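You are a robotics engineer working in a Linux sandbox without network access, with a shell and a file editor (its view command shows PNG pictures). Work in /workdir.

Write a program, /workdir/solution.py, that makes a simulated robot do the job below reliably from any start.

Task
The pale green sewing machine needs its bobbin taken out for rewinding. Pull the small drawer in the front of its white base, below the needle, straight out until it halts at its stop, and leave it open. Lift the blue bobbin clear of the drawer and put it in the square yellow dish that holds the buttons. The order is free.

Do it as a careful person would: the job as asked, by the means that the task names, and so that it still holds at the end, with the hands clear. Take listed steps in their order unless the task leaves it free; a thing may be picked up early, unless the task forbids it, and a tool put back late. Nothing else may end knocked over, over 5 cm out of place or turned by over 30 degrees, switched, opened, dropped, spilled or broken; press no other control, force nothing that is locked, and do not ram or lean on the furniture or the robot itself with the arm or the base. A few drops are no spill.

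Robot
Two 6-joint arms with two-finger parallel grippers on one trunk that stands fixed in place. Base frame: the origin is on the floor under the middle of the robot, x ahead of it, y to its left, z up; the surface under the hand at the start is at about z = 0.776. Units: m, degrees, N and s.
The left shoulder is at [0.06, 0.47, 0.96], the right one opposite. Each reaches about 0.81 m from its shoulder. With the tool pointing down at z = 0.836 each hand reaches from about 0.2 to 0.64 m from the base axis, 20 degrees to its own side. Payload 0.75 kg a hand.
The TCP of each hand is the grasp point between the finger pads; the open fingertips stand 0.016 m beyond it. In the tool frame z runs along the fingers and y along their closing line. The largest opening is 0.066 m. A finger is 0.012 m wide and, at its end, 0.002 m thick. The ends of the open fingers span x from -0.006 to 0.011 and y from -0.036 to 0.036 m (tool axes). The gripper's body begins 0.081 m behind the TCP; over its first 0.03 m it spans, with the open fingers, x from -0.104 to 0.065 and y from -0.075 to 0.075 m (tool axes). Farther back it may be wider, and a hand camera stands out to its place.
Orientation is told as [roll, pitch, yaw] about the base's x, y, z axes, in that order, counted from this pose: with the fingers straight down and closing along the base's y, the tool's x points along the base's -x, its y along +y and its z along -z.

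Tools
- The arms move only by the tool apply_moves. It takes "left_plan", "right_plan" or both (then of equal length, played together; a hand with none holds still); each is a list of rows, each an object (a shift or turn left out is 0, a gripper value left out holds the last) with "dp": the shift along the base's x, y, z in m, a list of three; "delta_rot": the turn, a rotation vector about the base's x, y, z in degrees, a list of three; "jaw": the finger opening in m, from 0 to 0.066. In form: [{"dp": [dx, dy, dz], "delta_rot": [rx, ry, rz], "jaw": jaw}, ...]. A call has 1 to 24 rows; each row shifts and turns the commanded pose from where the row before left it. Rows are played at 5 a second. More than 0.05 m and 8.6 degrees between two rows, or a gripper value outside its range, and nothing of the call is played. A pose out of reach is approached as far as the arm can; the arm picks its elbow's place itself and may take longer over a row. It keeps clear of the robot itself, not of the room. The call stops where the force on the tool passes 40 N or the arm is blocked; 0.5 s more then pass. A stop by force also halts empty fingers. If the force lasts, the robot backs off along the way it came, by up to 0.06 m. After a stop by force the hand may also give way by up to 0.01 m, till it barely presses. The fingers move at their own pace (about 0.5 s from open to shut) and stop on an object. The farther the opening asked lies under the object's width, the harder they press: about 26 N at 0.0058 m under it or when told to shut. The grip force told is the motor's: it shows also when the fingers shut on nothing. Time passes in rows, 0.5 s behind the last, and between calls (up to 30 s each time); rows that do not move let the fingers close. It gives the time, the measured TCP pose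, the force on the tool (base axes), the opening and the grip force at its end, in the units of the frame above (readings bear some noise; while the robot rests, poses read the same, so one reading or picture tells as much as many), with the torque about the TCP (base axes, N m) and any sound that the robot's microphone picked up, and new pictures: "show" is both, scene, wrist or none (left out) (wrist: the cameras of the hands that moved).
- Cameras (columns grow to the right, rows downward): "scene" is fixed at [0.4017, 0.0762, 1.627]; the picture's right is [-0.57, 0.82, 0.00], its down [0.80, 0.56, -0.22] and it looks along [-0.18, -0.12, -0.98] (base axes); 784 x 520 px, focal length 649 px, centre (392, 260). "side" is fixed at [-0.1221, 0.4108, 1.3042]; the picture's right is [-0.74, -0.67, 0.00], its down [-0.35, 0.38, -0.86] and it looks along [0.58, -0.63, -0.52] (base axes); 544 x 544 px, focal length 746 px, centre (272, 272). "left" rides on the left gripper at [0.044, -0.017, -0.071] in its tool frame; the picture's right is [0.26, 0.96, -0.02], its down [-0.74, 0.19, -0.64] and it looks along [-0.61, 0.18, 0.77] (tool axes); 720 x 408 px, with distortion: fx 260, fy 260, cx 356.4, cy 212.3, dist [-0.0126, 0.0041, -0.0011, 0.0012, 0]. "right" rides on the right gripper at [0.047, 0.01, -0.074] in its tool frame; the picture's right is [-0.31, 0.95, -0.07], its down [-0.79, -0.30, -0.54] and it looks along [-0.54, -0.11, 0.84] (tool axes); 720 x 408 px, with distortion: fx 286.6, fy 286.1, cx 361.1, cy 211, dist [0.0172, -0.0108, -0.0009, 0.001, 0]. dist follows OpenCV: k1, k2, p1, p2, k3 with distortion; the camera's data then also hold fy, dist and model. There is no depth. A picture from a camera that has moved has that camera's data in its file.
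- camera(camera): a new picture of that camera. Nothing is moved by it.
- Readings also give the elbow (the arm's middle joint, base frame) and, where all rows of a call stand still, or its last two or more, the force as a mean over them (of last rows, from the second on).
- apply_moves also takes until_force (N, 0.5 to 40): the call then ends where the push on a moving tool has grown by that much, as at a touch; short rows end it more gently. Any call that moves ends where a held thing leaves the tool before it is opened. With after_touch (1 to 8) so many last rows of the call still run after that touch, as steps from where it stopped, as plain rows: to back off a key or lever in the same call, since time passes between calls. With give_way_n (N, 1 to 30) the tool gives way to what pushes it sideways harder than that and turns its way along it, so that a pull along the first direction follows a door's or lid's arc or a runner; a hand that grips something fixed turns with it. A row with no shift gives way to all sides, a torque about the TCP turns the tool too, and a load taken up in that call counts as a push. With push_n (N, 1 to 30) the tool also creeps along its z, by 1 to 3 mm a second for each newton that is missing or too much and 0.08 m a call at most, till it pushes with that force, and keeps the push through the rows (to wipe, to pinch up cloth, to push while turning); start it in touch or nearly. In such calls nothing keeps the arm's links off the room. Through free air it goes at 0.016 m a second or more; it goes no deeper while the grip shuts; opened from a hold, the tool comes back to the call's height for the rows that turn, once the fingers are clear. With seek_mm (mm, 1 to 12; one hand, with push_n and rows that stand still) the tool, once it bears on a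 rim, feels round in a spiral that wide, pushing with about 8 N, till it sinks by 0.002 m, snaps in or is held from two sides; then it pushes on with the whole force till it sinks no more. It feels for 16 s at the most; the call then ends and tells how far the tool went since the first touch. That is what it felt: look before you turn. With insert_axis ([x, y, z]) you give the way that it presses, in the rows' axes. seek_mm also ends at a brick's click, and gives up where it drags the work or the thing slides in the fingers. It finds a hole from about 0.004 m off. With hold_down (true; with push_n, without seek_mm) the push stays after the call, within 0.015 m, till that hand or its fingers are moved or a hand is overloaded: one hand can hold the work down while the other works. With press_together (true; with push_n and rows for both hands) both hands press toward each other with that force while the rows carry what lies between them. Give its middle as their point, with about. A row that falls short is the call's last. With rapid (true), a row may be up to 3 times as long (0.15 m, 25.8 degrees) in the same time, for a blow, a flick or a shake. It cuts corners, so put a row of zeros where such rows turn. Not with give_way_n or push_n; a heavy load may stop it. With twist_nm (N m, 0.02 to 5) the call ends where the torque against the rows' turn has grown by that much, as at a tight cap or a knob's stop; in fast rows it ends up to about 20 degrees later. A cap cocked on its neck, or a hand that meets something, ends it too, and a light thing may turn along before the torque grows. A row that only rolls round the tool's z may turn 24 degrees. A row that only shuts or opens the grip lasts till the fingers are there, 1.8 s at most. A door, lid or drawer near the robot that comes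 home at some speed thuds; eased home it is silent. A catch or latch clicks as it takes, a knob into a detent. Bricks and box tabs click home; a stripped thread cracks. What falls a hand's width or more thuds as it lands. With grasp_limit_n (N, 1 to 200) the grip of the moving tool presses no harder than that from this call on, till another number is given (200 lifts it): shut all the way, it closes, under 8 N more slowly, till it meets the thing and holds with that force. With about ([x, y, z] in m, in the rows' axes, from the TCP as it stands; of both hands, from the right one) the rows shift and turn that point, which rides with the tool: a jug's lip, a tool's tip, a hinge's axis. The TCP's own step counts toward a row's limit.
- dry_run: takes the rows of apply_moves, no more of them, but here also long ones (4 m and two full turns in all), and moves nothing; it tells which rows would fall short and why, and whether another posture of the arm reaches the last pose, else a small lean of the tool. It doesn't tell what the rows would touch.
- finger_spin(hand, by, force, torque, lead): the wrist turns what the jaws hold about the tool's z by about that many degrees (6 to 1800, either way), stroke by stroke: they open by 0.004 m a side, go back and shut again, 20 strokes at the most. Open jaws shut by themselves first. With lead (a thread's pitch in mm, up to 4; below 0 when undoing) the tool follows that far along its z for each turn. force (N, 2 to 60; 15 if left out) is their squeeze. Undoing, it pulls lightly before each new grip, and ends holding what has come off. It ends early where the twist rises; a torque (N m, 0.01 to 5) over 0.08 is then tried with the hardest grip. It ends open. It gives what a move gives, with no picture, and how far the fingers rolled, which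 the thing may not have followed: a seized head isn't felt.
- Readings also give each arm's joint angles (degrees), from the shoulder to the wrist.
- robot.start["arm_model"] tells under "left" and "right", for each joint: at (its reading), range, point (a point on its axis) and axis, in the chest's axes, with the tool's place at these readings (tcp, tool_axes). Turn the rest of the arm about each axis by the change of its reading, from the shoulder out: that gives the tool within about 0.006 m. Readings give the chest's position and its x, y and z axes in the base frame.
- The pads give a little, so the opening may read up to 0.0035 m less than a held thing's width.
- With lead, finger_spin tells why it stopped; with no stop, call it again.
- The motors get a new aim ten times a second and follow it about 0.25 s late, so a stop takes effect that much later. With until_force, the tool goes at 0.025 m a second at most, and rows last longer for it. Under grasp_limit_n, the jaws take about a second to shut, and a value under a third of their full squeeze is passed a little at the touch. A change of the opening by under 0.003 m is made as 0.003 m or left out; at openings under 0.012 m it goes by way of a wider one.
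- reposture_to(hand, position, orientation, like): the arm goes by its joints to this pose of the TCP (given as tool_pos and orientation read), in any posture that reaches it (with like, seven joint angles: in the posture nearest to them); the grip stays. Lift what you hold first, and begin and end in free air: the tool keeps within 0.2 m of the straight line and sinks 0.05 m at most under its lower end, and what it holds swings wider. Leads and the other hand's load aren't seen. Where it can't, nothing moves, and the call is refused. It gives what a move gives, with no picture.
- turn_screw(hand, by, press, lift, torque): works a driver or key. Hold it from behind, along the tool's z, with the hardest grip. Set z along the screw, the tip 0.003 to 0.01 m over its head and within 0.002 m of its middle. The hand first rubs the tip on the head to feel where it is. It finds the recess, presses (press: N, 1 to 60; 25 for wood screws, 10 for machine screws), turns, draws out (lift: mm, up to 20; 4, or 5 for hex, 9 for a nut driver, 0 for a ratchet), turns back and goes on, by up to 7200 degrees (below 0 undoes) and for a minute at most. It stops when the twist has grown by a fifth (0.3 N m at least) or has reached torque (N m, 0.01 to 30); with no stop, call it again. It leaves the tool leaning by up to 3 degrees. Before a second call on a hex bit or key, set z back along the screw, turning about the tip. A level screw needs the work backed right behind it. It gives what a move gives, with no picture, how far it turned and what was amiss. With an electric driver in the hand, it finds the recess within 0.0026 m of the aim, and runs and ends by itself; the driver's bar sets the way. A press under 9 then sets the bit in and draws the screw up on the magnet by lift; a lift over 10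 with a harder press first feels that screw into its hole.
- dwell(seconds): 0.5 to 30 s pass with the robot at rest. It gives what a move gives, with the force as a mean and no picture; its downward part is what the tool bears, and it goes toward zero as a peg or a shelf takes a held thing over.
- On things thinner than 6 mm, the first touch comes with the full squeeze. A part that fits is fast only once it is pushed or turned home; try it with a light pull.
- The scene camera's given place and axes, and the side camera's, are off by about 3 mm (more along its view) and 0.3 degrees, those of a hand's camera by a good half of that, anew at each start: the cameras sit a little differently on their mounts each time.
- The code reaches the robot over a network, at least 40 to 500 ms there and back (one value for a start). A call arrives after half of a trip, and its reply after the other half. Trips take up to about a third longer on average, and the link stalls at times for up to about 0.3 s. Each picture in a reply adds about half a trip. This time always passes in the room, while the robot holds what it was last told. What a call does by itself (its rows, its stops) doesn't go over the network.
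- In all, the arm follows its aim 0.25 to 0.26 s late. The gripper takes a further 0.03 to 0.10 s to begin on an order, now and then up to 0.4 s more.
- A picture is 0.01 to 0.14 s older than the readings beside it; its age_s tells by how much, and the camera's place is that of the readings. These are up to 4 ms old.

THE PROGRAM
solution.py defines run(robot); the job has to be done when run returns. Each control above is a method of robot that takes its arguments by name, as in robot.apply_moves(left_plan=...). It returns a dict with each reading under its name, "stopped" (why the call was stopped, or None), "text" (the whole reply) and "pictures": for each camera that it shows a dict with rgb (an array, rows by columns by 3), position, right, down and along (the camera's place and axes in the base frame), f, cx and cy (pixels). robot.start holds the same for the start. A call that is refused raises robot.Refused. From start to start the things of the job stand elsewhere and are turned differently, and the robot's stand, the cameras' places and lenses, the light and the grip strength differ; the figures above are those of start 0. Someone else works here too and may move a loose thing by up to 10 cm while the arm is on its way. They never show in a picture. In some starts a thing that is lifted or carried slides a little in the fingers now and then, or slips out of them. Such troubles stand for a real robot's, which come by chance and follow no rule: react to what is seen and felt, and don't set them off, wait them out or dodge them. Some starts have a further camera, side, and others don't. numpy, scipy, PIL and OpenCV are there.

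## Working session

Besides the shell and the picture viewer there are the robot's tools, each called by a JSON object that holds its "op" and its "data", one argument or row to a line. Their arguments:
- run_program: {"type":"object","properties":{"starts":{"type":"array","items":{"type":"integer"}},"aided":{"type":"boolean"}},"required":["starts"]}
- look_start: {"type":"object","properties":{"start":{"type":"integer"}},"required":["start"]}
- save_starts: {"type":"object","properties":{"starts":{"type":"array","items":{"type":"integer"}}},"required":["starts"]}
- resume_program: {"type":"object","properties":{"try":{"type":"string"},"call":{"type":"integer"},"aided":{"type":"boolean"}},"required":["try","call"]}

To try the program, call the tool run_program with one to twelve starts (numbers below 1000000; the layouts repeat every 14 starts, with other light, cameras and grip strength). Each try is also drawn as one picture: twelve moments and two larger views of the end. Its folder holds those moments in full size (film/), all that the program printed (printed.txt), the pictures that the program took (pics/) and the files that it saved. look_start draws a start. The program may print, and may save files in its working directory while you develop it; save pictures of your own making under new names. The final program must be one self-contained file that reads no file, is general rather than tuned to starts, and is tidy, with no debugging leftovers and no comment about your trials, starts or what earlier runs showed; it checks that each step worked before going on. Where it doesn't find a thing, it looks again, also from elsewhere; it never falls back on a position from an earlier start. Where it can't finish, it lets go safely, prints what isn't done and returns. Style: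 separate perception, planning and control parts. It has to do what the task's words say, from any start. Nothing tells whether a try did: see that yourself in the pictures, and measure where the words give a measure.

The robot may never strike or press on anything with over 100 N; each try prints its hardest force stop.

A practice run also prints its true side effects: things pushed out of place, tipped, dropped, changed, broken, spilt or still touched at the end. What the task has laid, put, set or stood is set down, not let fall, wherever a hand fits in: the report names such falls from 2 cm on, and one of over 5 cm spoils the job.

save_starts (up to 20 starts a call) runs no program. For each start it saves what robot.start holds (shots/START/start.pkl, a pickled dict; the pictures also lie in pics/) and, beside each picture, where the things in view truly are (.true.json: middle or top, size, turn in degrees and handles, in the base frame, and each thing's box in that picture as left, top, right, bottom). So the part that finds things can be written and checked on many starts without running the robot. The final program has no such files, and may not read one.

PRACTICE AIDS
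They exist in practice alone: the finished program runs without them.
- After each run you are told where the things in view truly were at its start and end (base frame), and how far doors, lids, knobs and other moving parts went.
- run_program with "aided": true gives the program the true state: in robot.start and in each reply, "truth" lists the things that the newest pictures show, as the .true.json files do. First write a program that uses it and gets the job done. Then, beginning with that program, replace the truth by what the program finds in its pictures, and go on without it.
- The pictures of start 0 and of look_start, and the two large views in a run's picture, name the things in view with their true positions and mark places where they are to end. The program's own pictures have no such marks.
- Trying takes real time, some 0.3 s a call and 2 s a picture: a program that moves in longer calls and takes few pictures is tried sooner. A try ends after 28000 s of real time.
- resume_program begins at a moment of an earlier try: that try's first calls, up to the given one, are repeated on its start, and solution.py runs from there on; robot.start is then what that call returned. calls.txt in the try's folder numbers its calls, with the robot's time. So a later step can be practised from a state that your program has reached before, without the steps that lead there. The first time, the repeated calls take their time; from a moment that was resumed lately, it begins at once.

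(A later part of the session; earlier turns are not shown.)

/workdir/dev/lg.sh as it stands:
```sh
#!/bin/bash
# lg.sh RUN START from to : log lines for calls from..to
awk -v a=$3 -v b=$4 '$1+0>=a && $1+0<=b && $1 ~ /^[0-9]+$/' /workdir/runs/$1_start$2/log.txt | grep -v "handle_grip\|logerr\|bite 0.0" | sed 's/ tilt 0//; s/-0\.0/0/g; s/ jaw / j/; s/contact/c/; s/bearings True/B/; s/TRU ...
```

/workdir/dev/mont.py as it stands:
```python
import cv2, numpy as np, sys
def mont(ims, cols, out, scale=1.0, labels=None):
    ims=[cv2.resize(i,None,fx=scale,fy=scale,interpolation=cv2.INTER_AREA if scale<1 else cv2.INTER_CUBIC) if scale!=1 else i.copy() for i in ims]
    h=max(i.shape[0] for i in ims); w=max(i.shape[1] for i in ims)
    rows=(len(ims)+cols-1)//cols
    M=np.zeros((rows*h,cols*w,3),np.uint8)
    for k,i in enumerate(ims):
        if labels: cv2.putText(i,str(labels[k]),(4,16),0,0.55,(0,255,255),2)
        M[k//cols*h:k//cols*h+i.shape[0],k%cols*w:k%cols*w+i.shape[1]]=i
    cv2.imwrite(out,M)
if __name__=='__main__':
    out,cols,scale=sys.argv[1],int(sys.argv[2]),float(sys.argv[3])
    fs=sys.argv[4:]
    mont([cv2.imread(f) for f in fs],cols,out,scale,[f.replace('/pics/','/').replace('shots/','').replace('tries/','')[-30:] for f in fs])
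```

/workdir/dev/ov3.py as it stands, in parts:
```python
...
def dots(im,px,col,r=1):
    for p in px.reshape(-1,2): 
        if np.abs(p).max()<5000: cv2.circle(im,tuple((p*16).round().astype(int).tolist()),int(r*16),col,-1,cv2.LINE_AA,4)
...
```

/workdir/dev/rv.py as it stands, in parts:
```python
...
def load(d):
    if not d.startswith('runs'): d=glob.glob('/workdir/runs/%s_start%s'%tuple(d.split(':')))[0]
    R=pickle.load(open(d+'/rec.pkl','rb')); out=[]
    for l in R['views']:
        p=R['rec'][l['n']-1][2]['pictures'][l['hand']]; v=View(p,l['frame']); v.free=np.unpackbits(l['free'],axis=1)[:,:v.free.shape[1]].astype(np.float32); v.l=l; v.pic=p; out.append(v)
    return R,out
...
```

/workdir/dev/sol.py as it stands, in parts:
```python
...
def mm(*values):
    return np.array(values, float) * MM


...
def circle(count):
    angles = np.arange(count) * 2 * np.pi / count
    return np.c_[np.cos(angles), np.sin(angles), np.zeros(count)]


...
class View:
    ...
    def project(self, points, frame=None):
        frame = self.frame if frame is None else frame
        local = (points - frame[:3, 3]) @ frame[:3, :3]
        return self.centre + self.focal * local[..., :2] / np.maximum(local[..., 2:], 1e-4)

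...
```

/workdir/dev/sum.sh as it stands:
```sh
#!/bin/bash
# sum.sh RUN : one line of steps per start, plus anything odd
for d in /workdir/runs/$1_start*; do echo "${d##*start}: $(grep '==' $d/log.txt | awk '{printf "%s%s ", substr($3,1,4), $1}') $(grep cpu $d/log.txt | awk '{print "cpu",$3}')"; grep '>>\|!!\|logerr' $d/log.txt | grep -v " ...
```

{"op": "run_program", "data": {
  "starts": [15,16,18,20,22,23,25,26],
  "aided": true
}}

```text
start 15: the program ran to its end; ended at 326 s after 151 calls; force stops 0; side effects: none; picture: runs/014_start15/film.png
truly, at the start (base frame, m): sewing machine bobbin drawer middle [0.49, -0.12, 0.807], slid to 0.0 (shut 0.0, open 0.055); button saucer top [0.354, -0.427, 0.791], turned 2.0 degrees; sewing machine bobbin winder middle [0.548, -0.389, 1.064], slid to 0.0 (shut 0.0, open 0.02); sewing machine hand wheel middle [0.532, -0.471, 0.997], turned to 0.0 degrees (shut 0.0, open 360.0); denim patch middle [0.485, 0.119, 0.788], its own corners [[0.555, 0.047, 0.79], [0.555, 0.185, 0.789], [0.418, 0.189, 0.789], [0.418, 0.052, 0.79]], 100% lying open; sewing machine power switch middle [0.467, -0.419, 0.884], turned to -0.0 degrees (shut 0.0, open 36.0); sewing machine start button middle [0.48, -0.366, 0.887], slid to -0.0 (shut 0.0, open 0.003); sewing machine presser foot middle [0.586, -0.089, 0.904], slid to 0.0 (shut 0.0, open 0.012); sewing button middle [0.328, -0.401, 0.793], turned 2.0 degrees; button saucer middle [0.354, -0.427, 0.798], turned 2.0 degrees; sewing button middle [0.328, -0.452, 0.793], turned 2.0 degrees; sewing button middle [0.379, -0.402, 0.793], turned 2.0 degrees; sewing button middle [0.38, -0.453, 0.793], turned 2.0 degrees; thread spool middle [0.362, -0.543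, 0.809], turned 83.0 degrees; sewing machine middle [0.552, -0.253, 0.929], turned -97.0 degrees; empty bobbin middle [0.376, -0.605, 0.793], turned 83.0 degrees
truly, at the end (base frame, m): sewing machine bobbin drawer middle [0.435, -0.114, 0.807], slid to 0.055 (shut 0.0, open 0.055); fitted bobbin middle [0.358, -0.432, 0.797], turned -77.0 degrees; button saucer top [0.355, -0.43, 0.791], turned 2.0 degrees; thread spool middle [0.362, -0.543, 0.809], turned 83.0 degrees; empty bobbin middle [0.376, -0.605, 0.793], turned 83.0 degrees; sewing machine hand wheel middle [0.532, -0.471, 0.997], turned to 0.0 degrees (shut 0.0, open 360.0); denim patch middle [0.485, 0.119, 0.788], its own corners [[0.555, 0.047, 0.79], [0.555, 0.185, 0.789], [0.418, 0.189, 0.789], [0.418, 0.052, 0.79]], 100% lying open; sewing button middle [0.329, -0.454, 0.793], turned 2.0 degrees; sewing button middle [0.381, -0.455, 0.793], turned 1.0 degrees; sewing machine power switch middle [0.467, -0.419, 0.884], turned to -0.0 degrees (shut 0.0, open 36.0); button saucer middle [0.355, -0.43, 0.798], turned 2.0 degrees; sewing button middle [0.328, -0.403, 0.793], turned 1.0 degrees; water distiller start button middle [0.339, -0.969, 0.89], slid to -0.0 (shut 0.0, open 0.003); sewing button middle [0.379, -0.404, 0.793], turned 2.0 degrees; sewing machine bobbin winder middle [0.548, -0.389, 1.064], slid to 0.0 (shut 0.0, open 0.02); sewing machine start button middle [0.48, -0.366, 0.887], slid to -0.0 (shut 0.0, open 0.003)
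truly, parts that move: sewing machine bobbin drawer slides from 0 (shut) to 55 (open) mm: 0 at the start, 0 to 55 on the way, 55 at the end; sewing machine bobbin winder slides from 0 (shut) to 20 (open) mm: 0 at the start, 0 to 0 on the way, 0 at the end; sewing machine hand wheel turns from 0 (shut) to 360 (open) degrees: 0 at the start, 0 to 0 on the way, 0 at the end; sewing machine power switch turns from 0 (shut) to 36 (open) degrees: -0 at the start, -0 to -0 on the way, -0 at the end; sewing machine start button slides from 0 (shut) to 3 (open) mm: -0 at the start, -0 to -0 on the way, -0 at the end; sewing machine presser foot slides from 0 (shut) to 12 (open) mm: 0 at the start, 0 to 0 on the way, 0 at the end; sewing machine needle bar slides from 0 (shut) to 12 (open) mm: -0 at the start, -0 to -0 on the way, -0 at the end; water distiller start button slides from 0 (shut) to 3 (open) mm: -0 at the start, -0 to -0 on the way, -0 at the end
Setback: the fingers missed the bobbin
Setback: the drawer has slid back from its stop
Done: the drawer is open to its stop and the bobbin lies in the dish.

start 16: the program ran to its end; ended at 166 s after 74 calls; force stops 0; side effects: none; picture: runs/014_start16/film.png
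truly, at the start (base frame, m): sewing machine bobbin drawer middle [0.449, 0.162, 0.81], slid to 0.0 (shut 0.0, open 0.055); fitted bobbin middle [0.455, 0.16, 0.811], turned -26.0 degrees; button saucer top [0.336, 0.06, 0.793], turned -6.0 degrees; sewing machine start button middle [0.488, -0.081, 0.89], slid to -0.0 (shut 0.0, open 0.003); sewing button middle [0.357, 0.031, 0.796], turned -6.0 degrees; sewing button middle [0.307, 0.039, 0.796], turned -6.0 degrees; button saucer middle [0.336, 0.06, 0.8], turned -6.0 degrees; sewing button middle [0.363, 0.08, 0.796], turned -6.0 degrees; sewing machine middle [0.536, 0.044, 0.932], turned -85.0 degrees; sewing button middle [0.314, 0.088, 0.796], turned -6.0 degrees; sewing machine needle bar middle [0.52, 0.168, 0.907], slid to -0.0 (shut 0.0, open 0.012); denim patch middle [0.396, 0.396, 0.791], its own corners [[0.48, 0.339, 0.793], [0.452, 0.474, 0.792], [0.317, 0.451, 0.792], [0.344, 0.316, 0.792]], 100% lying open; sewing machine hand wheel middle [0.559, -0.174, 1.0], turned to 0.0 degrees (shut 0.0, open 360.0); sewing machine presser foot middle [0.537, 0.212, 0.907], slid to 0.0 (shut 0.0, open 0.012); handkerchief middle [0.41, 0.608, 0.79], its own corners [[0.511, 0.505, 0.792], [0.514, 0.703, 0.791], [0.315, 0.706, 0.792], [0.313, 0.509, 0.792]], 100% lying open; thread spool middle [0.408, -0.278, 0.812], turned 95.0 degrees
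truly, at the end (base frame, m): sewing machine bobbin drawer middle [0.394, 0.157, 0.81], slid to 0.055 (shut 0.0, open 0.055); fitted bobbin middle [0.338, 0.059, 0.8], turned 22.0 degrees; button saucer top [0.337, 0.058, 0.793], turned -7.0 degrees; denim patch middle [0.396, 0.396, 0.791], its own corners [[0.48, 0.339, 0.793], [0.452, 0.474, 0.792], [0.317, 0.451, 0.792], [0.344, 0.316, 0.792]], 100% lying open; thread spool middle [0.408, -0.278, 0.812], turned 95.0 degrees; empty bobbin middle [0.433, -0.336, 0.796], turned 95.0 degrees; handkerchief middle [0.41, 0.608, 0.79], its own corners [[0.511, 0.505, 0.792], [0.514, 0.703, 0.791], [0.315, 0.706, 0.792], [0.313, 0.509, 0.792]], 100% lying open; sewing machine hand wheel middle [0.559, -0.174, 1.0], turned to 0.0 degrees (shut 0.0, open 360.0); sewing machine power switch middle [0.485, -0.136, 0.887], turned to -0.0 degrees (shut 0.0, open 36.0); sewing machine presser foot middle [0.537, 0.212, 0.907], slid to 0.0 (shut 0.0, open 0.012); sewing machine needle bar middle [0.52, 0.168, 0.907], slid to -0.0 (shut 0.0, open 0.012); sewing machine start button middle [0.488, -0.081, 0.89], slid to -0.0 (shut 0.0, open 0.003); sewing button middle [0.315, 0.087, 0.796], turned -7.0 degrees; sewing button middle [0.364, 0.079, 0.796], turned -7.0 degrees
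truly, parts that move: sewing machine bobbin drawer slides from 0 (shut) to 55 (open) mm: 0 at the start, 0 to 55 on the way, 55 at the end; sewing machine start button slides from 0 (shut) to 3 (open) mm: -0 at the start, -0 to -0 on the way, -0 at the end; sewing machine needle bar slides from 0 (shut) to 12 (open) mm: -0 at the start, -0 to -0 on the way, -0 at the end; sewing machine hand wheel turns from 0 (shut) to 360 (open) degrees: 0 at the start, 0 to 0 on the way, 0 at the end; sewing machine presser foot slides from 0 (shut) to 12 (open) mm: 0 at the start, 0 to 0 on the way, 0 at the end; sewing machine power switch turns from 0 (shut) to 36 (open) degrees: -0 at the start, -0 to -0 on the way, -0 at the end
Done: the drawer is open to its stop and the bobbin lies in the dish.

start 18: the program ran to its end; ended at 203 s after 81 calls; force stops 0; side effects: none; picture: runs/014_start18/film.png
truly, at the start (base frame, m): sewing machine bobbin drawer middle [0.471, 0.005, 0.801], slid to 0.0 (shut 0.0, open 0.055); fitted bobbin middle [0.47, 0.009, 0.802], turned 177.0 degrees; button saucer top [0.338, -0.102, 0.785], turned -57.0 degrees; sewing machine bobbin winder middle [0.532, -0.263, 1.059], slid to 0.0 (shut 0.0, open 0.02); sewing machine start button middle [0.464, -0.241, 0.881], slid to -0.0 (shut 0.0, open 0.003); sewing machine power switch middle [0.451, -0.295, 0.878], turned to -0.0 degrees (shut 0.0, open 36.0); sewing machine hand wheel middle [0.516, -0.346, 0.991], turned to 0.0 degrees (shut 0.0, open 360.0); sewing machine middle [0.534, -0.127, 0.923], turned -96.0 degrees; sewing button middle [0.329, -0.138, 0.788], turned -57.0 degrees; button saucer middle [0.338, -0.102, 0.792], turned -57.0 degrees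; sewing button middle [0.303, -0.093, 0.788], turned -57.0 degrees; sewing button middle [0.372, -0.11, 0.788], turned -57.0 degrees; sewing button middle [0.346, -0.066, 0.788], turned -57.0 degrees; sewing machine needle bar middle [0.541, -0.003, 0.898], slid to -0.0 (shut 0.0, open 0.012); thread spool middle [0.348, -0.42, 0.803], turned 84.0 degrees; sewing machine presser foot middle [0.566, 0.037, 0.898], slid to 0.0 (shut 0.0, open 0.012)
truly, at the end (base frame, m): sewing machine bobbin drawer middle [0.416, 0.01, 0.801], slid to 0.055 (shut 0.0, open 0.055); fitted bobbin middle [0.341, -0.103, 0.791], turned 104.0 degrees; button saucer top [0.339, -0.103, 0.785], turned -57.0 degrees; thread spool middle [0.348, -0.42, 0.803], turned 84.0 degrees; empty bobbin middle [0.362, -0.482, 0.787], turned 84.0 degrees; sewing machine hand wheel middle [0.516, -0.346, 0.991], turned to 0.0 degrees (shut 0.0, open 360.0); denim patch middle [0.462, 0.244, 0.783], its own corners [[0.533, 0.173, 0.784], [0.532, 0.311, 0.783], [0.394, 0.313, 0.783], [0.396, 0.176, 0.784]], 100% lying open; sewing machine power switch middle [0.451, -0.295, 0.878], turned to -0.0 degrees (shut 0.0, open 36.0); sewing machine bobbin winder middle [0.532, -0.263, 1.059], slid to 0.0 (shut 0.0, open 0.02); water distiller start button middle [0.33, -0.845, 0.884], slid to -0.0 (shut 0.0, open 0.003); sewing machine start button middle [0.464, -0.241, 0.881], slid to -0.0 (shut 0.0, open 0.003); handkerchief middle [0.515, 0.45, 0.782], its own corners [[0.595, 0.331, 0.784], [0.634, 0.524, 0.782], [0.44, 0.564, 0.784], [0.401, 0.371, 0.784]], 100% lying open; sewing machine presser foot middle [0.566, 0.037, 0.898], slid to 0.0 (shut 0.0, open 0.012); sewing machine needle bar middle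 [0.541, -0.003, 0.898], slid to -0.0 (shut 0.0, open 0.012); distilled water jug middle [0.376, -0.913, 0.927], turned 104.0 degrees; sewing button middle [0.347, -0.067, 0.788], turned -57.0 degrees
truly, parts that move: sewing machine bobbin drawer slides from 0 (shut) to 55 (open) mm: 0 at the start, 0 to 55 on the way, 55 at the end; sewing machine bobbin winder slides from 0 (shut) to 20 (open) mm: 0 at the start, 0 to 0 on the way, 0 at the end; sewing machine start button slides from 0 (shut) to 3 (open) mm: -0 at the start, -0 to -0 on the way, -0 at the end; sewing machine power switch turns from 0 (shut) to 36 (open) degrees: -0 at the start, -0 to -0 on the way, -0 at the end; sewing machine hand wheel turns from 0 (shut) to 360 (open) degrees: 0 at the start, 0 to 0 on the way, 0 at the end; sewing machine needle bar slides from 0 (shut) to 12 (open) mm: -0 at the start, -0 to -0 on the way, -0 at the end; sewing machine presser foot slides from 0 (shut) to 12 (open) mm: 0 at the start, 0 to 0 on the way, 0 at the end; water distiller start button slides from 0 (shut) to 3 (open) mm: -0 at the start, -0 to -0 on the way, -0 at the end
Done: the drawer is open to its stop and the bobbin lies in the dish.

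start 20: the program ran to its end; ended at 343 s after 137 calls; force stops 1, the hardest at 40 N; side effects: none; picture: runs/014_start20/film.png
truly, at the start (base frame, m): sewing machine bobbin drawer middle [0.578, 0.012, 0.796], slid to 0.0 (shut 0.0, open 0.055); fitted bobbin middle [0.591, 0.024, 0.797], turned -144.0 degrees; button saucer top [0.458, -0.209, 0.779], turned -79.0 degrees; sewing button middle [0.431, -0.189, 0.782], turned -79.0 degrees; sewing button middle [0.437, -0.238, 0.782], turned -79.0 degrees; button saucer middle [0.458, -0.209, 0.786], turned -79.0 degrees; sewing button middle [0.478, -0.181, 0.782], turned -79.0 degrees; denim patch middle [0.543, 0.249, 0.778], its own corners [[0.622, 0.186, 0.779], [0.605, 0.323, 0.778], [0.468, 0.31, 0.778], [0.485, 0.174, 0.779]], 100% lying open; sewing button middle [0.485, -0.229, 0.782], turned -79.0 degrees; sewing machine needle bar middle [0.649, 0.013, 0.893], slid to -0.0 (shut 0.0, open 0.012); sewing machine start button middle [0.598, -0.232, 0.876], slid to -0.0 (shut 0.0, open 0.003); sewing machine bobbin winder middle [0.668, -0.247, 1.053], slid to 0.0 (shut 0.0, open 0.02); sewing machine presser foot middle [0.67, 0.055, 0.893], slid to 0.0 (shut 0.0, open 0.012); sewing machine power switch middle [0.591, -0.287, 0.873], turned to -0.0 degrees (shut 0.0, open 36.0); sewing machine hand wheel middle [0.662, -0.331, 0.986], turned to 0.0 degrees (shut 0.0, open 360.0); sewing machine middle [0.655, -0.112, 0.918], turned -90.0 degrees
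truly, at the end (base frame, m): sewing machine bobbin drawer middle [0.523, 0.012, 0.796], slid to 0.055 (shut 0.0, open 0.055); fitted bobbin middle [0.464, -0.209, 0.786], turned 166.0 degrees; button saucer top [0.46, -0.209, 0.779], turned -79.0 degrees; thread spool middle [0.503, -0.423, 0.797], turned 90.0 degrees; empty bobbin middle [0.523, -0.483, 0.782], turned 90.0 degrees; denim patch middle [0.543, 0.249, 0.778], its own corners [[0.622, 0.186, 0.779], [0.605, 0.323, 0.778], [0.468, 0.31, 0.778], [0.485, 0.174, 0.779]], 100% lying open; sewing button middle [0.439, -0.237, 0.782], turned -79.0 degrees; sewing machine power switch middle [0.591, -0.287, 0.873], turned to -0.0 degrees (shut 0.0, open 36.0); sewing machine hand wheel middle [0.662, -0.331, 0.986], turned to 0.0 degrees (shut 0.0, open 360.0); handkerchief middle [0.573, 0.46, 0.777], its own corners [[0.666, 0.35, 0.778], [0.684, 0.547, 0.777], [0.486, 0.565, 0.778], [0.468, 0.369, 0.779]], 100% lying open; water distiller start button middle [0.531, -0.848, 0.879], slid to -0.0 (shut 0.0, open 0.003); sewing button middle [0.487, -0.228, 0.782], turned -79.0 degrees; button saucer middle [0.46, -0.209, 0.786], turned -79.0 degrees; sewing button middle [0.432, -0.188, 0.782], turned -79.0 degrees
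truly, parts that move: sewing machine bobbin drawer slides from 0 (shut) to 55 (open) mm: 0 at the start, 0 to 55 on the way, 55 at the end; sewing machine needle bar slides from 0 (shut) to 12 (open) mm: -0 at the start, -0 to -0 on the way, -0 at the end; sewing machine start button slides from 0 (shut) to 3 (open) mm: -0 at the start, -0 to -0 on the way, -0 at the end; sewing machine bobbin winder slides from 0 (shut) to 20 (open) mm: 0 at the start, 0 to 0 on the way, 0 at the end; sewing machine presser foot slides from 0 (shut) to 12 (open) mm: 0 at the start, 0 to 0 on the way, 0 at the end; sewing machine power switch turns from 0 (shut) to 36 (open) degrees: -0 at the start, -0 to -0 on the way, -0 at the end; sewing machine hand wheel turns from 0 (shut) to 360 (open) degrees: 0 at the start, 0 to 0 on the way, 0 at the end; water distiller start button slides from 0 (shut) to 3 (open) mm: -0 at the start, -0 to -0 on the way, -0 at the end
Setback: the drawer has slid back from its stop
Setback: a move was stopped: stopped in row 2 (right hand): the force on the tool passed its limit at 40 N (the readings are from after the stop); the commanded pose is now the measured one
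Done: the drawer is open to its stop and the bobbin lies in the dish.

start 22: the program ran to its end; ended at 169 s after 72 calls; force stops 0; side effects: none; picture: runs/014_start22/film.png
truly, at the start (base frame, m): sewing machine bobbin drawer middle [0.507, 0.084, 0.792], slid to 0.0 (shut 0.0, open 0.055); button saucer top [0.43, -0.138, 0.776], turned -176.0 degrees; sewing machine start button middle [0.543, -0.159, 0.872], slid to -0.0 (shut 0.0, open 0.003); sewing machine power switch middle [0.54, -0.215, 0.869], turned to -0.0 degrees (shut 0.0, open 36.0); sewing button middle [0.408, -0.163, 0.778], turned -176.0 degrees; sewing button middle [0.404, -0.114, 0.778], turned -176.0 degrees; button saucer middle [0.43, -0.138, 0.782], turned -176.0 degrees; sewing button middle [0.456, -0.162, 0.778], turned -176.0 degrees; sewing machine bobbin winder middle [0.614, -0.169, 1.049], slid to 0.0 (shut 0.0, open 0.02); sewing button middle [0.454, -0.113, 0.778], turned -176.0 degrees; sewing machine hand wheel middle [0.613, -0.253, 0.982], turned to 0.0 degrees (shut 0.0, open 360.0); sewing machine middle [0.592, -0.035, 0.914], turned -86.0 degrees; sewing machine presser foot middle [0.596, 0.132, 0.889], slid to 0.0 (shut 0.0, open 0.012); sewing machine needle bar middle [0.578, 0.088, 0.889], slid to -0.0 (shut 0.0, open 0.012); thread spool middle [0.46, -0.356, 0.793], turned 94.0 degrees; denim patch middle [0.458, 0.318, 0.774], its own corners [[0.54, 0.26, 0.775], [0.514, 0.396, 0.774], [0.379, 0.374, 0.774], [0.404, 0.24, 0.775]], 100% lying open
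truly, at the end (base frame, m): sewing machine bobbin drawer middle [0.452, 0.08, 0.792], slid to 0.055 (shut 0.0, open 0.055); fitted bobbin middle [0.431, -0.144, 0.782], turned 35.0 degrees; button saucer top [0.431, -0.14, 0.776], turned -176.0 degrees; thread spool middle [0.46, -0.356, 0.793], turned 94.0 degrees; denim patch middle [0.458, 0.318, 0.774], its own corners [[0.54, 0.26, 0.775], [0.514, 0.396, 0.774], [0.379, 0.374, 0.774], [0.404, 0.24, 0.775]], 100% lying open; empty bobbin middle [0.484, -0.414, 0.778], turned 94.0 degrees; handkerchief middle [0.474, 0.53, 0.773], its own corners [[0.573, 0.426, 0.774], [0.579, 0.624, 0.773], [0.38, 0.63, 0.774], [0.375, 0.433, 0.775]], 100% lying open; sewing machine hand wheel middle [0.613, -0.253, 0.982], turned to -0.0 degrees (shut 0.0, open 360.0); sewing machine power switch middle [0.54, -0.215, 0.869], turned to -0.0 degrees (shut 0.0, open 36.0); sewing button middle [0.408, -0.165, 0.778], turned -176.0 degrees; sewing machine presser foot middle [0.596, 0.132, 0.889], slid to 0.0 (shut 0.0, open 0.012); sewing machine start button middle [0.543, -0.159, 0.872], slid to -0.0 (shut 0.0, open 0.003); sewing button middle [0.457, -0.164, 0.778], turned -176.0 degrees; sewing machine bobbin winder middle [0.614, -0.169, 1.049], slid to 0.0 (shut 0.0, open 0.02); sewing machine needle bar middle [0.578, 0.088, 0.889], slid to -0.0 (shut 0.0, open 0.012); water distiller start button middle [0.515, -0.778, 0.875], slid to -0.0 (shut 0.0, open 0.003)
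truly, parts that move: sewing machine bobbin drawer slides from 0 (shut) to 55 (open) mm: 0 at the start, 0 to 55 on the way, 55 at the end; sewing machine start button slides from 0 (shut) to 3 (open) mm: -0 at the start, -0 to -0 on the way, -0 at the end; sewing machine power switch turns from 0 (shut) to 36 (open) degrees: -0 at the start, -0 to -0 on the way, -0 at the end; sewing machine bobbin winder slides from 0 (shut) to 20 (open) mm: 0 at the start, 0 to 0 on the way, 0 at the end; sewing machine hand wheel turns from 0 (shut) to 360 (open) degrees: 0 at the start, 0 to 0 on the way, -0 at the end; sewing machine presser foot slides from 0 (shut) to 12 (open) mm: 0 at the start, 0 to 0 on the way, 0 at the end; sewing machine needle bar slides from 0 (shut) to 12 (open) mm: -0 at the start, -0 to -0 on the way, -0 at the end; water distiller start button slides from 0 (shut) to 3 (open) mm: -0 at the start, -0 to -0 on the way, -0 at the end
Done: the drawer is open to its stop and the bobbin lies in the dish.

start 23: the program ran to its end; ended at 171 s after 74 calls; force stops 0; side effects: none; picture: runs/014_start23/film.png
truly, at the start (base frame, m): sewing machine bobbin drawer middle [0.484, 0.081, 0.792], slid to 0.0 (shut 0.0, open 0.055); fitted bobbin middle [0.486, 0.08, 0.793], turned -83.0 degrees; button saucer top [0.38, -0.114, 0.776], turned -105.0 degrees; sewing machine start button middle [0.524, -0.161, 0.873], slid to -0.0 (shut 0.0, open 0.003); sewing machine power switch middle [0.521, -0.217, 0.869], turned to -0.0 degrees (shut 0.0, open 36.0); sewing button middle [0.397, -0.145, 0.778], turned -105.0 degrees; button saucer middle [0.38, -0.114, 0.782], turned -105.0 degrees; sewing button middle [0.413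, -0.096, 0.778], turned -105.0 degrees; sewing button middle [0.347, -0.131, 0.778], turned -105.0 degrees; sewing button middle [0.363, -0.081, 0.778], turned -105.0 degrees; sewing machine middle [0.571, -0.036, 0.915], turned -85.0 degrees; sewing machine bobbin winder middle [0.595, -0.17, 1.05], slid to 0.0 (shut 0.0, open 0.02); sewing machine hand wheel middle [0.596, -0.254, 0.983], turned to 0.0 degrees (shut 0.0, open 360.0); sewing machine presser foot middle [0.572, 0.131, 0.889], slid to 0.0 (shut 0.0, open 0.012); denim patch middle [0.43, 0.314, 0.774], its own corners [[0.513, 0.258, 0.775], [0.485, 0.393, 0.774], [0.35, 0.369, 0.774], [0.378, 0.235, 0.775]], 100% lying open; thread spool middle [0.444, -0.359, 0.787], turned 95.0 degrees
truly, at the end (base frame, m): sewing machine bobbin drawer middle [0.429, 0.076, 0.792], slid to 0.0546 (shut 0.0, open 0.055); fitted bobbin middle [0.382, -0.114, 0.782], turned -146.0 degrees; button saucer top [0.382, -0.114, 0.776], turned -105.0 degrees; denim patch middle [0.43, 0.314, 0.774], its own corners [[0.513, 0.258, 0.775], [0.485, 0.393, 0.774], [0.35, 0.369, 0.774], [0.378, 0.235, 0.775]], 100% lying open; thread spool middle [0.444, -0.359, 0.787], turned 95.0 degrees; empty bobbin middle [0.47, -0.417, 0.778], turned 95.0 degrees; handkerchief middle [0.442, 0.527, 0.773], its own corners [[0.544, 0.425, 0.775], [0.545, 0.622, 0.773], [0.347, 0.625, 0.775], [0.345, 0.428, 0.775]], 100% lying open; sewing machine hand wheel middle [0.596, -0.254, 0.983], turned to -0.0 degrees (shut 0.0, open 360.0); sewing machine power switch middle [0.521, -0.217, 0.869], turned to -0.0 degrees (shut 0.0, open 36.0); sewing machine presser foot middle [0.572, 0.131, 0.889], slid to 0.0 (shut 0.0, open 0.012);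 sewing machine needle bar middle [0.555, 0.087, 0.89], slid to -0.0 (shut 0.0, open 0.012); sewing machine start button middle [0.524, -0.161, 0.873], slid to -0.0 (shut 0.0, open 0.003); sewing machine bobbin winder middle [0.595, -0.17, 1.05], slid to 0.0 (shut 0.0, open 0.02); sewing button middle [0.399, -0.146, 0.778], turned -105.0 degrees; sewing button middle [0.349, -0.132, 0.778], turned -105.0 degrees; water distiller start button middle [0.508, -0.78, 0.876], slid to -0.0 (shut 0.0, open 0.003)
truly, parts that move: sewing machine bobbin drawer slides from 0 (shut) to 55 (open) mm: 0 at the start, 0 to 55 on the way, 54.6 at the end; sewing machine start button slides from 0 (shut) to 3 (open) mm: -0 at the start, -0 to -0 on the way, -0 at the end; sewing machine power switch turns from 0 (shut) to 36 (open) degrees: -0 at the start, -0 to -0 on the way, -0 at the end; sewing machine bobbin winder slides from 0 (shut) to 20 (open) mm: 0 at the start, 0 to 0 on the way, 0 at the end; sewing machine hand wheel turns from 0 (shut) to 360 (open) degrees: 0 at the start, 0 to 0 on the way, -0 at the end; sewing machine presser foot slides from 0 (shut) to 12 (open) mm: 0 at the start, 0 to 0 on the way, 0 at the end; sewing machine needle bar slides from 0 (shut) to 12 (open) mm: -0 at the start, -0 to -0 on the way, -0 at the end; water distiller start button slides from 0 (shut) to 3 (open) mm: -0 at the start, -0 to -0 on the way, -0 at the end
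Done: the drawer is open to its stop and the bobbin lies in the dish.

start 25: the program ran to its end; ended at 181 s after 73 calls; force stops 0; side effects: none; picture: runs/014_start25/film.png
truly, at the start (base frame, m): sewing machine bobbin drawer middle [0.462, 0.1, 0.803], slid to 0.0 (shut 0.0, open 0.055); fitted bobbin middle [0.463, 0.106, 0.804], turned -84.0 degrees; button saucer top [0.345, -0.064, 0.786], turned 111.0 degrees; sewing button middle [0.313, -0.049, 0.789], turned 111.0 degrees; sewing button middle [0.329, -0.097, 0.789], turned 111.0 degrees; button saucer middle [0.345, -0.064, 0.793], turned 111.0 degrees; sewing machine start button middle [0.486, -0.145, 0.883], slid to -0.0 (shut 0.0, open 0.003); sewing button middle [0.361, -0.031, 0.789], turned 111.0 degrees; sewing button middle [0.377, -0.08, 0.789], turned 111.0 degrees; sewing machine power switch middle [0.48, -0.2, 0.88], turned to -0.0 degrees (shut 0.0, open 36.0); sewing machine bobbin winder middle [0.557, -0.158, 1.061], slid to 0.0 (shut 0.0, open 0.02); sewing machine needle bar middle [0.533, 0.101, 0.9], slid to -0.0 (shut 0.0, open 0.012); sewing machine middle [0.541, -0.023, 0.925], turned -89.0 degrees; sewing machine presser foot middle [0.553, 0.144, 0.9], slid to 0.0 (shut 0.0, open 0.012); sewing machine hand wheel middle [0.552, -0.242, 0.993], turned to 0.0 degrees (shut 0.0, open 360.0); denim patch middle [0.423, 0.336, 0.785], its own corners [[0.503, 0.274, 0.786], [0.483, 0.411, 0.785], [0.347, 0.396, 0.785], [0.366, 0.26, 0.786]], 100% lying open
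truly, at the end (base frame, m): sewing machine bobbin drawer middle [0.407, 0.098, 0.803], slid to 0.055 (shut 0.0, open 0.055); fitted bobbin middle [0.344, -0.066, 0.793], turned -168.0 degrees; button saucer top [0.342, -0.066, 0.786], turned 111.0 degrees; thread spool middle [0.394, -0.337, 0.797], turned 91.0 degrees; empty bobbin middle [0.416, -0.397, 0.789], turned 91.0 degrees; denim patch middle [0.423, 0.336, 0.785], its own corners [[0.503, 0.274, 0.786], [0.483, 0.411, 0.785], [0.347, 0.396, 0.785], [0.366, 0.26, 0.786]], 100% lying open; sewing machine hand wheel middle [0.552, -0.242, 0.993], turned to 0.0 degrees (shut 0.0, open 360.0); sewing machine power switch middle [0.48, -0.2, 0.88], turned to -0.0 degrees (shut 0.0, open 36.0); handkerchief middle [0.449, 0.547, 0.784], its own corners [[0.544, 0.439, 0.786], [0.558, 0.636, 0.784], [0.36, 0.651, 0.786], [0.346, 0.454, 0.786]], 100% lying open; sewing machine presser foot middle [0.553, 0.144, 0.9], slid to 0.0 (shut 0.0, open 0.012); sewing machine bobbin winder middle [0.557, -0.158, 1.061], slid to 0.0 (shut 0.0, open 0.02); sewing machine start button middle [0.486, -0.145, 0.883], slid to -0.0 (shut 0.0, open 0.003); water distiller start button middle [0.43, -0.761, 0.886], slid to -0.0 (shut 0.0, open 0.003); sewing machine needle bar middle [0.533, 0.101, 0.9], slid to -0.0 (shut 0.0, open 0.012); sewing button middle [0.327, -0.099, 0.789], turned 111.0 degrees; sewing button middle [0.375, -0.082, 0.789], turned 111.0 degrees
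truly, parts that move: sewing machine bobbin drawer slides from 0 (shut) to 55 (open) mm: 0 at the start, 0 to 55 on the way, 55 at the end; sewing machine start button slides from 0 (shut) to 3 (open) mm: -0 at the start, -0 to -0 on the way, -0 at the end; sewing machine power switch turns from 0 (shut) to 36 (open) degrees: -0 at the start, -0 to -0 on the way, -0 at the end; sewing machine bobbin winder slides from 0 (shut) to 20 (open) mm: 0 at the start, 0 to 0 on the way, 0 at the end; sewing machine needle bar slides from 0 (shut) to 12 (open) mm: -0 at the start, -0 to -0 on the way, -0 at the end; sewing machine presser foot slides from 0 (shut) to 12 (open) mm: 0 at the start, 0 to 0 on the way, 0 at the end; sewing machine hand wheel turns from 0 (shut) to 360 (open) degrees: 0 at the start, 0 to 0 on the way, 0 at the end; water distiller start button slides from 0 (shut) to 3 (open) mm: -0 at the start, -0 to -0 on the way, -0 at the end
Done: the drawer is open to its stop and the bobbin lies in the dish.

start 26: the program ran to its end; ended at 178 s after 75 calls; force stops 0; side effects: none; picture: runs/014_start26/film.png
truly, at the start (base frame, m): sewing machine bobbin drawer middle [0.512, -0.062, 0.798], slid to 0.0 (shut 0.0, open 0.055); button saucer top [0.409, -0.21, 0.781], turned 159.0 degrees; sewing machine start button middle [0.544, -0.306, 0.878], slid to -0.0 (shut 0.0, open 0.003); sewing machine power switch middle [0.539, -0.361, 0.874], turned to -0.0 degrees (shut 0.0, open 36.0); sewing button middle [0.423, -0.244, 0.783], turned 159.0 degrees; sewing button middle [0.377, -0.224, 0.783], turned 159.0 degrees; button saucer middle [0.409, -0.21, 0.787], turned 159.0 degrees; sewing button middle [0.442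, -0.197, 0.783], turned 159.0 degrees; sewing machine hand wheel middle [0.612, -0.401, 0.988], turned to 0.0 degrees (shut 0.0, open 360.0); sewing button middle [0.395, -0.176, 0.783], turned 159.0 degrees; sewing machine middle [0.595, -0.183, 0.92], turned -87.0 degrees; thread spool middle [0.457, -0.501, 0.791], turned 67.0 degrees; denim patch middle [0.467, 0.173, 0.779], its own corners [[0.548, 0.113, 0.781], [0.525, 0.249, 0.78], [0.389, 0.23, 0.78], [0.412, 0.095, 0.78]], 100% lying open; sewing machine presser foot middle [0.602, -0.016, 0.895], slid to 0.0 (shut 0.0, open 0.012); empty bobbin middle [0.48, -0.56, 0.784], turned 93.0 degrees; handkerchief middle [0.487, 0.384, 0.778], its own corners [[0.585, 0.279, 0.78], [0.594, 0.476, 0.779], [0.396, 0.486, 0.78], [0.387, 0.289, 0.78]], 100% lying open
truly, at the end (base frame, m): sewing machine bobbin drawer middle [0.458, -0.065, 0.798], slid to 0.0547 (shut 0.0, open 0.055); fitted bobbin middle [0.411, -0.212, 0.787], turned 16.0 degrees; button saucer top [0.411, -0.213, 0.781], turned 160.0 degrees; denim patch middle [0.467, 0.173, 0.779], its own corners [[0.548, 0.113, 0.781], [0.525, 0.249, 0.78], [0.389, 0.23, 0.78], [0.412, 0.095, 0.78]], 100% lying open; thread spool middle [0.457, -0.501, 0.791], turned 67.0 degrees; empty bobbin middle [0.48, -0.56, 0.784], turned 93.0 degrees; handkerchief middle [0.487, 0.384, 0.778], its own corners [[0.585, 0.279, 0.78], [0.594, 0.476, 0.779], [0.396, 0.486, 0.78], [0.387, 0.289, 0.78]], 100% lying open; sewing machine power switch middle [0.539, -0.361, 0.874], turned to -0.0 degrees (shut 0.0, open 36.0); water distiller start button middle [0.505, -0.924, 0.881], slid to -0.0 (shut 0.0, open 0.003); sewing machine presser foot middle [0.602, -0.016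, 0.895], slid to 0.0 (shut 0.0, open 0.012); sewing machine start button middle [0.544, -0.306, 0.878], slid to -0.0 (shut 0.0, open 0.003); sewing machine needle bar middle [0.584, -0.059, 0.895], slid to -0.0 (shut 0.0, open 0.012)
truly, parts that move: sewing machine bobbin drawer slides from 0 (shut) to 55 (open) mm: 0 at the start, 0 to 55 on the way, 54.7 at the end; sewing machine start button slides from 0 (shut) to 3 (open) mm: -0 at the start, -0 to -0 on the way, -0 at the end; sewing machine power switch turns from 0 (shut) to 36 (open) degrees: -0 at the start, -0 to -0 on the way, -0 at the end; sewing machine hand wheel turns from 0 (shut) to 360 (open) degrees: 0 at the start, 0 to 0 on the way, 0 at the end; sewing machine presser foot slides from 0 (shut) to 12 (open) mm: 0 at the start, 0 to 0 on the way, 0 at the end; sewing machine needle bar slides from 0 (shut) to 12 (open) mm: -0 at the start, -0 to -0 on the way, -0 at the end; purple buttons drawer slides from 0 (shut) to 115 (open) mm: 0 at the start, 0 to 0 on the way, 0 at the end; odd socks drawer slides from 0 (shut) to 302 (open) mm: 0 at the start, 0 to 0 on the way, 0 at the end
Done: the drawer is open to its stop and the bobbin lies in the dish.
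```

```bash
cd /workdir && dev/sum.sh 014
```

```text
15: surv0 open8 fetc31 fetc58 fetc78 deli105 fetc120 fini122 open128 fini147  cpu 46
 74 >> Setback: the fingers missed the bobbin
125 >> Setback: the drawer has slid back from its stop
16: surv0 open8 fetc32 deli54 fetc68 fini70  cpu 27
18: surv0 open8 fetc33 deli58 fetc74 fini76  cpu 30
20: surv0 open8 fetc31 fetc57 deli77 fetc91 fini94 open100 open115 fini132  cpu 47
 96 >> Setback: the drawer has slid back from its stop
111 !! STOPPED stopped in row 2 (right hand): the force on the tool passed its limit at 40 N (the readings are from after the stop); the commanded pose is now the measure
111 !! TEXT ['stopped in row 2 (right hand): the force on the tool passed its limit at 40 N (the readings are from after the stop); the commanded pose is now the measured
111 >> Setback: a move was stopped: stopped in row 2 (right hand): the force on the tool passed its limit at 40 N (the readings are from after the stop); the commanded po
22: surv0 open8 fetc28 deli48 fetc62 fini65  cpu 24
23: surv0 open8 fetc31 deli52 fetc66 fini69  cpu 27
25: surv0 open8 fetc30 deli51 fetc67 fini69  cpu 26
26: surv0 open8 fetc30 deli56 fetc69 fini71  cpu 27
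```

```bash
cd /workdir && dev/lg.sh 014 20 103 114; echo; dev/lg.sh 014 20 19 28 | grep "urge\|go\|shut"; echo; dev/lg.sh 014 15 45 75 | grep -v "creep\|picture"
```

```text
103 go r (-91.2 -0.1 67.4) h-0 p30 r3 miss (0.0 -0.1 -0.4) j61.6 
104 picture T (-96.7 -220.8 10.0)
104 B q 1.00 ext 54.5 T 54.1 jump (1.6 -0.7 2.5) (0.1 -1.0 -1.2)
105 go r (-79.2 -0.1 40.4) h-0 p30 r3 miss (-0.5 0.4 -0.7) j61.6 
106 picture T (-96.7 -220.8 10.0)
106 B q 0.87 ext 54.3 T 54.1 jump (0.3 -0.3 -0.6) (-0.2 -0.2 0.0)
107 go r (-71.2 -0.1 22.4) h-0 p30 r3 miss (1.2 -0.5 0.3) j61.6 
108 go r (-71.2 -0.1 22.4) h-0 p30 r3 miss (0.7 -0.6 0.3) j61.6 
109 shut () -> 44.5 21.4 (-71.1 -0.2 22.3)
110 go r (-73.1 -0.2 22.3) h0 p30 r3 miss (1.6 -0.1 0.1) j44.5 c
111 !! STOPPED stopped in row 2 (right hand): the force on the tool passed its limit at 40 N (the readings are from after the stop); the com
111 !! TEXT ['stopped in row 2 (right hand): the force on the tool passed its limit at 40 N (the readings are from after the stop); the comm
111 >> Setback: a move was stopped: stopped in row 2 (right hand): the force on the tool passed its limit at 40 N (the readings are from aft
112 creep (-71.7 -0.2 22.8)
113 open_by (0.007,) -> 51.5 0.0 (-71.1 -0.4 23.8)
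114 go r (-71.1 -0.4 73.9) h0 p31 r3 miss (2.4 6.2 16.1) j51.5 c

 19 go r (-68.0 0.4 21.3) h0 p35 r12 miss (1.2 -0.1 -0.2) j43.7 c
 20 urge (-2.0 0.0 0.0) -> (-68.6 0.3 21.2) (15.5 19.3 -7.1)
 21 urge (-2.0 0.0 0.0) -> (-70.7 0.3 21.2) (15.0 19.8 -6.6)
 22 urge (-2.0 0.0 0.0) -> (-73.1 0.4 21.3) (15.6 21.1 -7.0)
 23 urge (-2.0 0.0 0.0) -> (-73.3 0.3 21.3) (20.6 24.7 -10.4)
 24 urge (-2.0 0.0 0.0) -> (-73.9 0.1 21.9) (23.1 27.4 -12.2)
 27 go r (-80.2 0.3 46.5) h0 p35 r13 miss (-1.5 0 -2.7) j55.4 c
 28 go r (-81.7 0.3 78.5) h0 p35 r12 miss (-0.7 -1.9 -3.0) j55.4 c

 45 bearings False q 0.29 ext 55.3 T 55.0 jump (0.0 0.0 0.0) (0.0 0.0 0.0)
 45 bobbin (-19.6 -9.7 21.0) up c0.62 T (-20.1 -9.9 21.0)
 46 go r (-19.6 -9.7 39.4) h172 p-0 r4 miss (0.9 1.2 -0.7) j26.0 
 47 go r (-19.6 -9.7 39.4) h172 p-0 r4 miss (-1.2 -0.7 -0.6) j26.0 
 48 go r (-19.6 -9.7 39.4) h172 p-0 r4 miss (-1.1 -0.8 -0.2) j26.0 
 49 go r (-19.6 -9.7 39.4) h172 p-0 r4 miss (1.1 1.3 0.6) j26.0 
 50 go r (-19.6 -9.7 31.9) h172 p-0 r4 miss (0.4 -0.6 0.6) j26.0 c
 51 descended (-19.6 -9.7 28.4) miss (-0.8 -1.8 0.5)
 53 shut (7,) -> 19.2 7.7 (-18.9 -13.4 29.3)
 53 bite 2.4
 54 go r (-23.6 -8.5 30.8) h172 p-0 r5 miss (-0.8 0.4 0.3) j19.2 c
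 55 go r (-28.3 -3.6 32.3) h172 p-0 r5 miss (-0.2 0.2 -0.3) j19.2 c
 57 open_by (0.007,) -> 26.4 0.2 (-28.9 -3.4 32.3)
 58 go r (-28.9 -3.4 56.7) h173 p0 r5 miss (0.8 1.6 4.1) j26.4 c
 58 == fetch_bobbin
 59 go r (-17.5 -27.1 84.6) h165 p-20 r-15 miss (-0.9 -0.3 0.3) j66.0 
 60 B q 0.80 ext 53.1 T 53.3 jump (-2.1 0.6 -2.2) (0.3 0.3 -0.7)
 60 bobbin (-29.8 -4.3 21.0) up c0.74 T (-31.0 -3.1 21.0)
 60 bobbin_grip L h-15 p35 r-12 j26.2 merit -72.8
 60 bobbin_grip R h-180 p-0 r0 j26.2 merit -1.1
 60 bobbin_grip R h-180 p-0 r0 j26.2 merit -1.1
 61 go r (-29.8 -4.3 66.4) h-180 p-0 r0 miss (0 -0.1 0.5) j27.0 
 62 B q 0.78 ext 53.3 T 53.3 jump (1.9 -1.6 1.4) (-0.3 -0.5 0.6)
 62 bobbin (-29.5 -4.0 21.0) up c0.77 T (-31.0 -3.1 21.0)
 63 go r (-29.5 -4.0 45.4) h-180 p-0 r0 miss (-0.2 -0.3 0.6) j27.0 
 64 B q 0.60 ext 53.5 T 53.3 jump (0.7 -0.5 0.4) (-0.1 -0.2 -0.3)
 64 bobbin (-29.5 -4.1 21.0) up c0.59 T (-31.0 -3.1 21.0)
 65 go r (-29.5 -4.1 33.4) h-180 p-0 r0 miss (-0.6 0 0.1) j27.0 
 66 bearings False q 0.46 ext 53.5 T 53.3 jump (0.0 0.0 0.0) (0.0 0.0 0.0)
 66 bobbin (-17.7 -5.9 21.0) up c0.52 T (-31.0 -3.1 21.0)
 67 go r (-17.7 -5.9 32.4) h-180 p-0 r0 miss (-0.3 0.7 1.1) j27.0 
 68 go r (-17.7 -5.9 32.4) h-180 p-0 r0 miss (-0.3 -0.6 -0.9) j27.0 
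 69 go r (-17.7 -5.9 24.9) h-180 p-0 r0 miss (0.2 -0.5 0.7) j27.0 c
 72 descended (-17.7 -5.9 21.4) miss (0.8 0.8 -0.4)
 74 shut (7,) -> 0.6 0.1 (-17.0 -5.0 21.0)
 74 >> Setback: the fingers missed the bobbin
```

```bash
cd /workdir && cat > dev/tmp.py <<'EOF'
import sys; sys.path.insert(0,'dev')
from rv import *
R,V=load('014:15'); ims=[]
for v in V:
    if v.l['n'] in (64,66):
        im=(255*(v.rgb[...,::-1]/255)**.7).astype(np.uint8).copy()
        dots(im,v.project(mm(-17.7,-5.9,26.8)+circle(12)*.0096),(0,0,255),1); dots(im,v.project(mm(-31,-3.1,26.8)+circle(12)*.0096),(0,255,0),1); ims.append(im[20:300,170:530])
cv2.imwrite('dev/a.png',np.hstack(ims))
EOF
python dev/tmp.py
```

```text
(no output)
```

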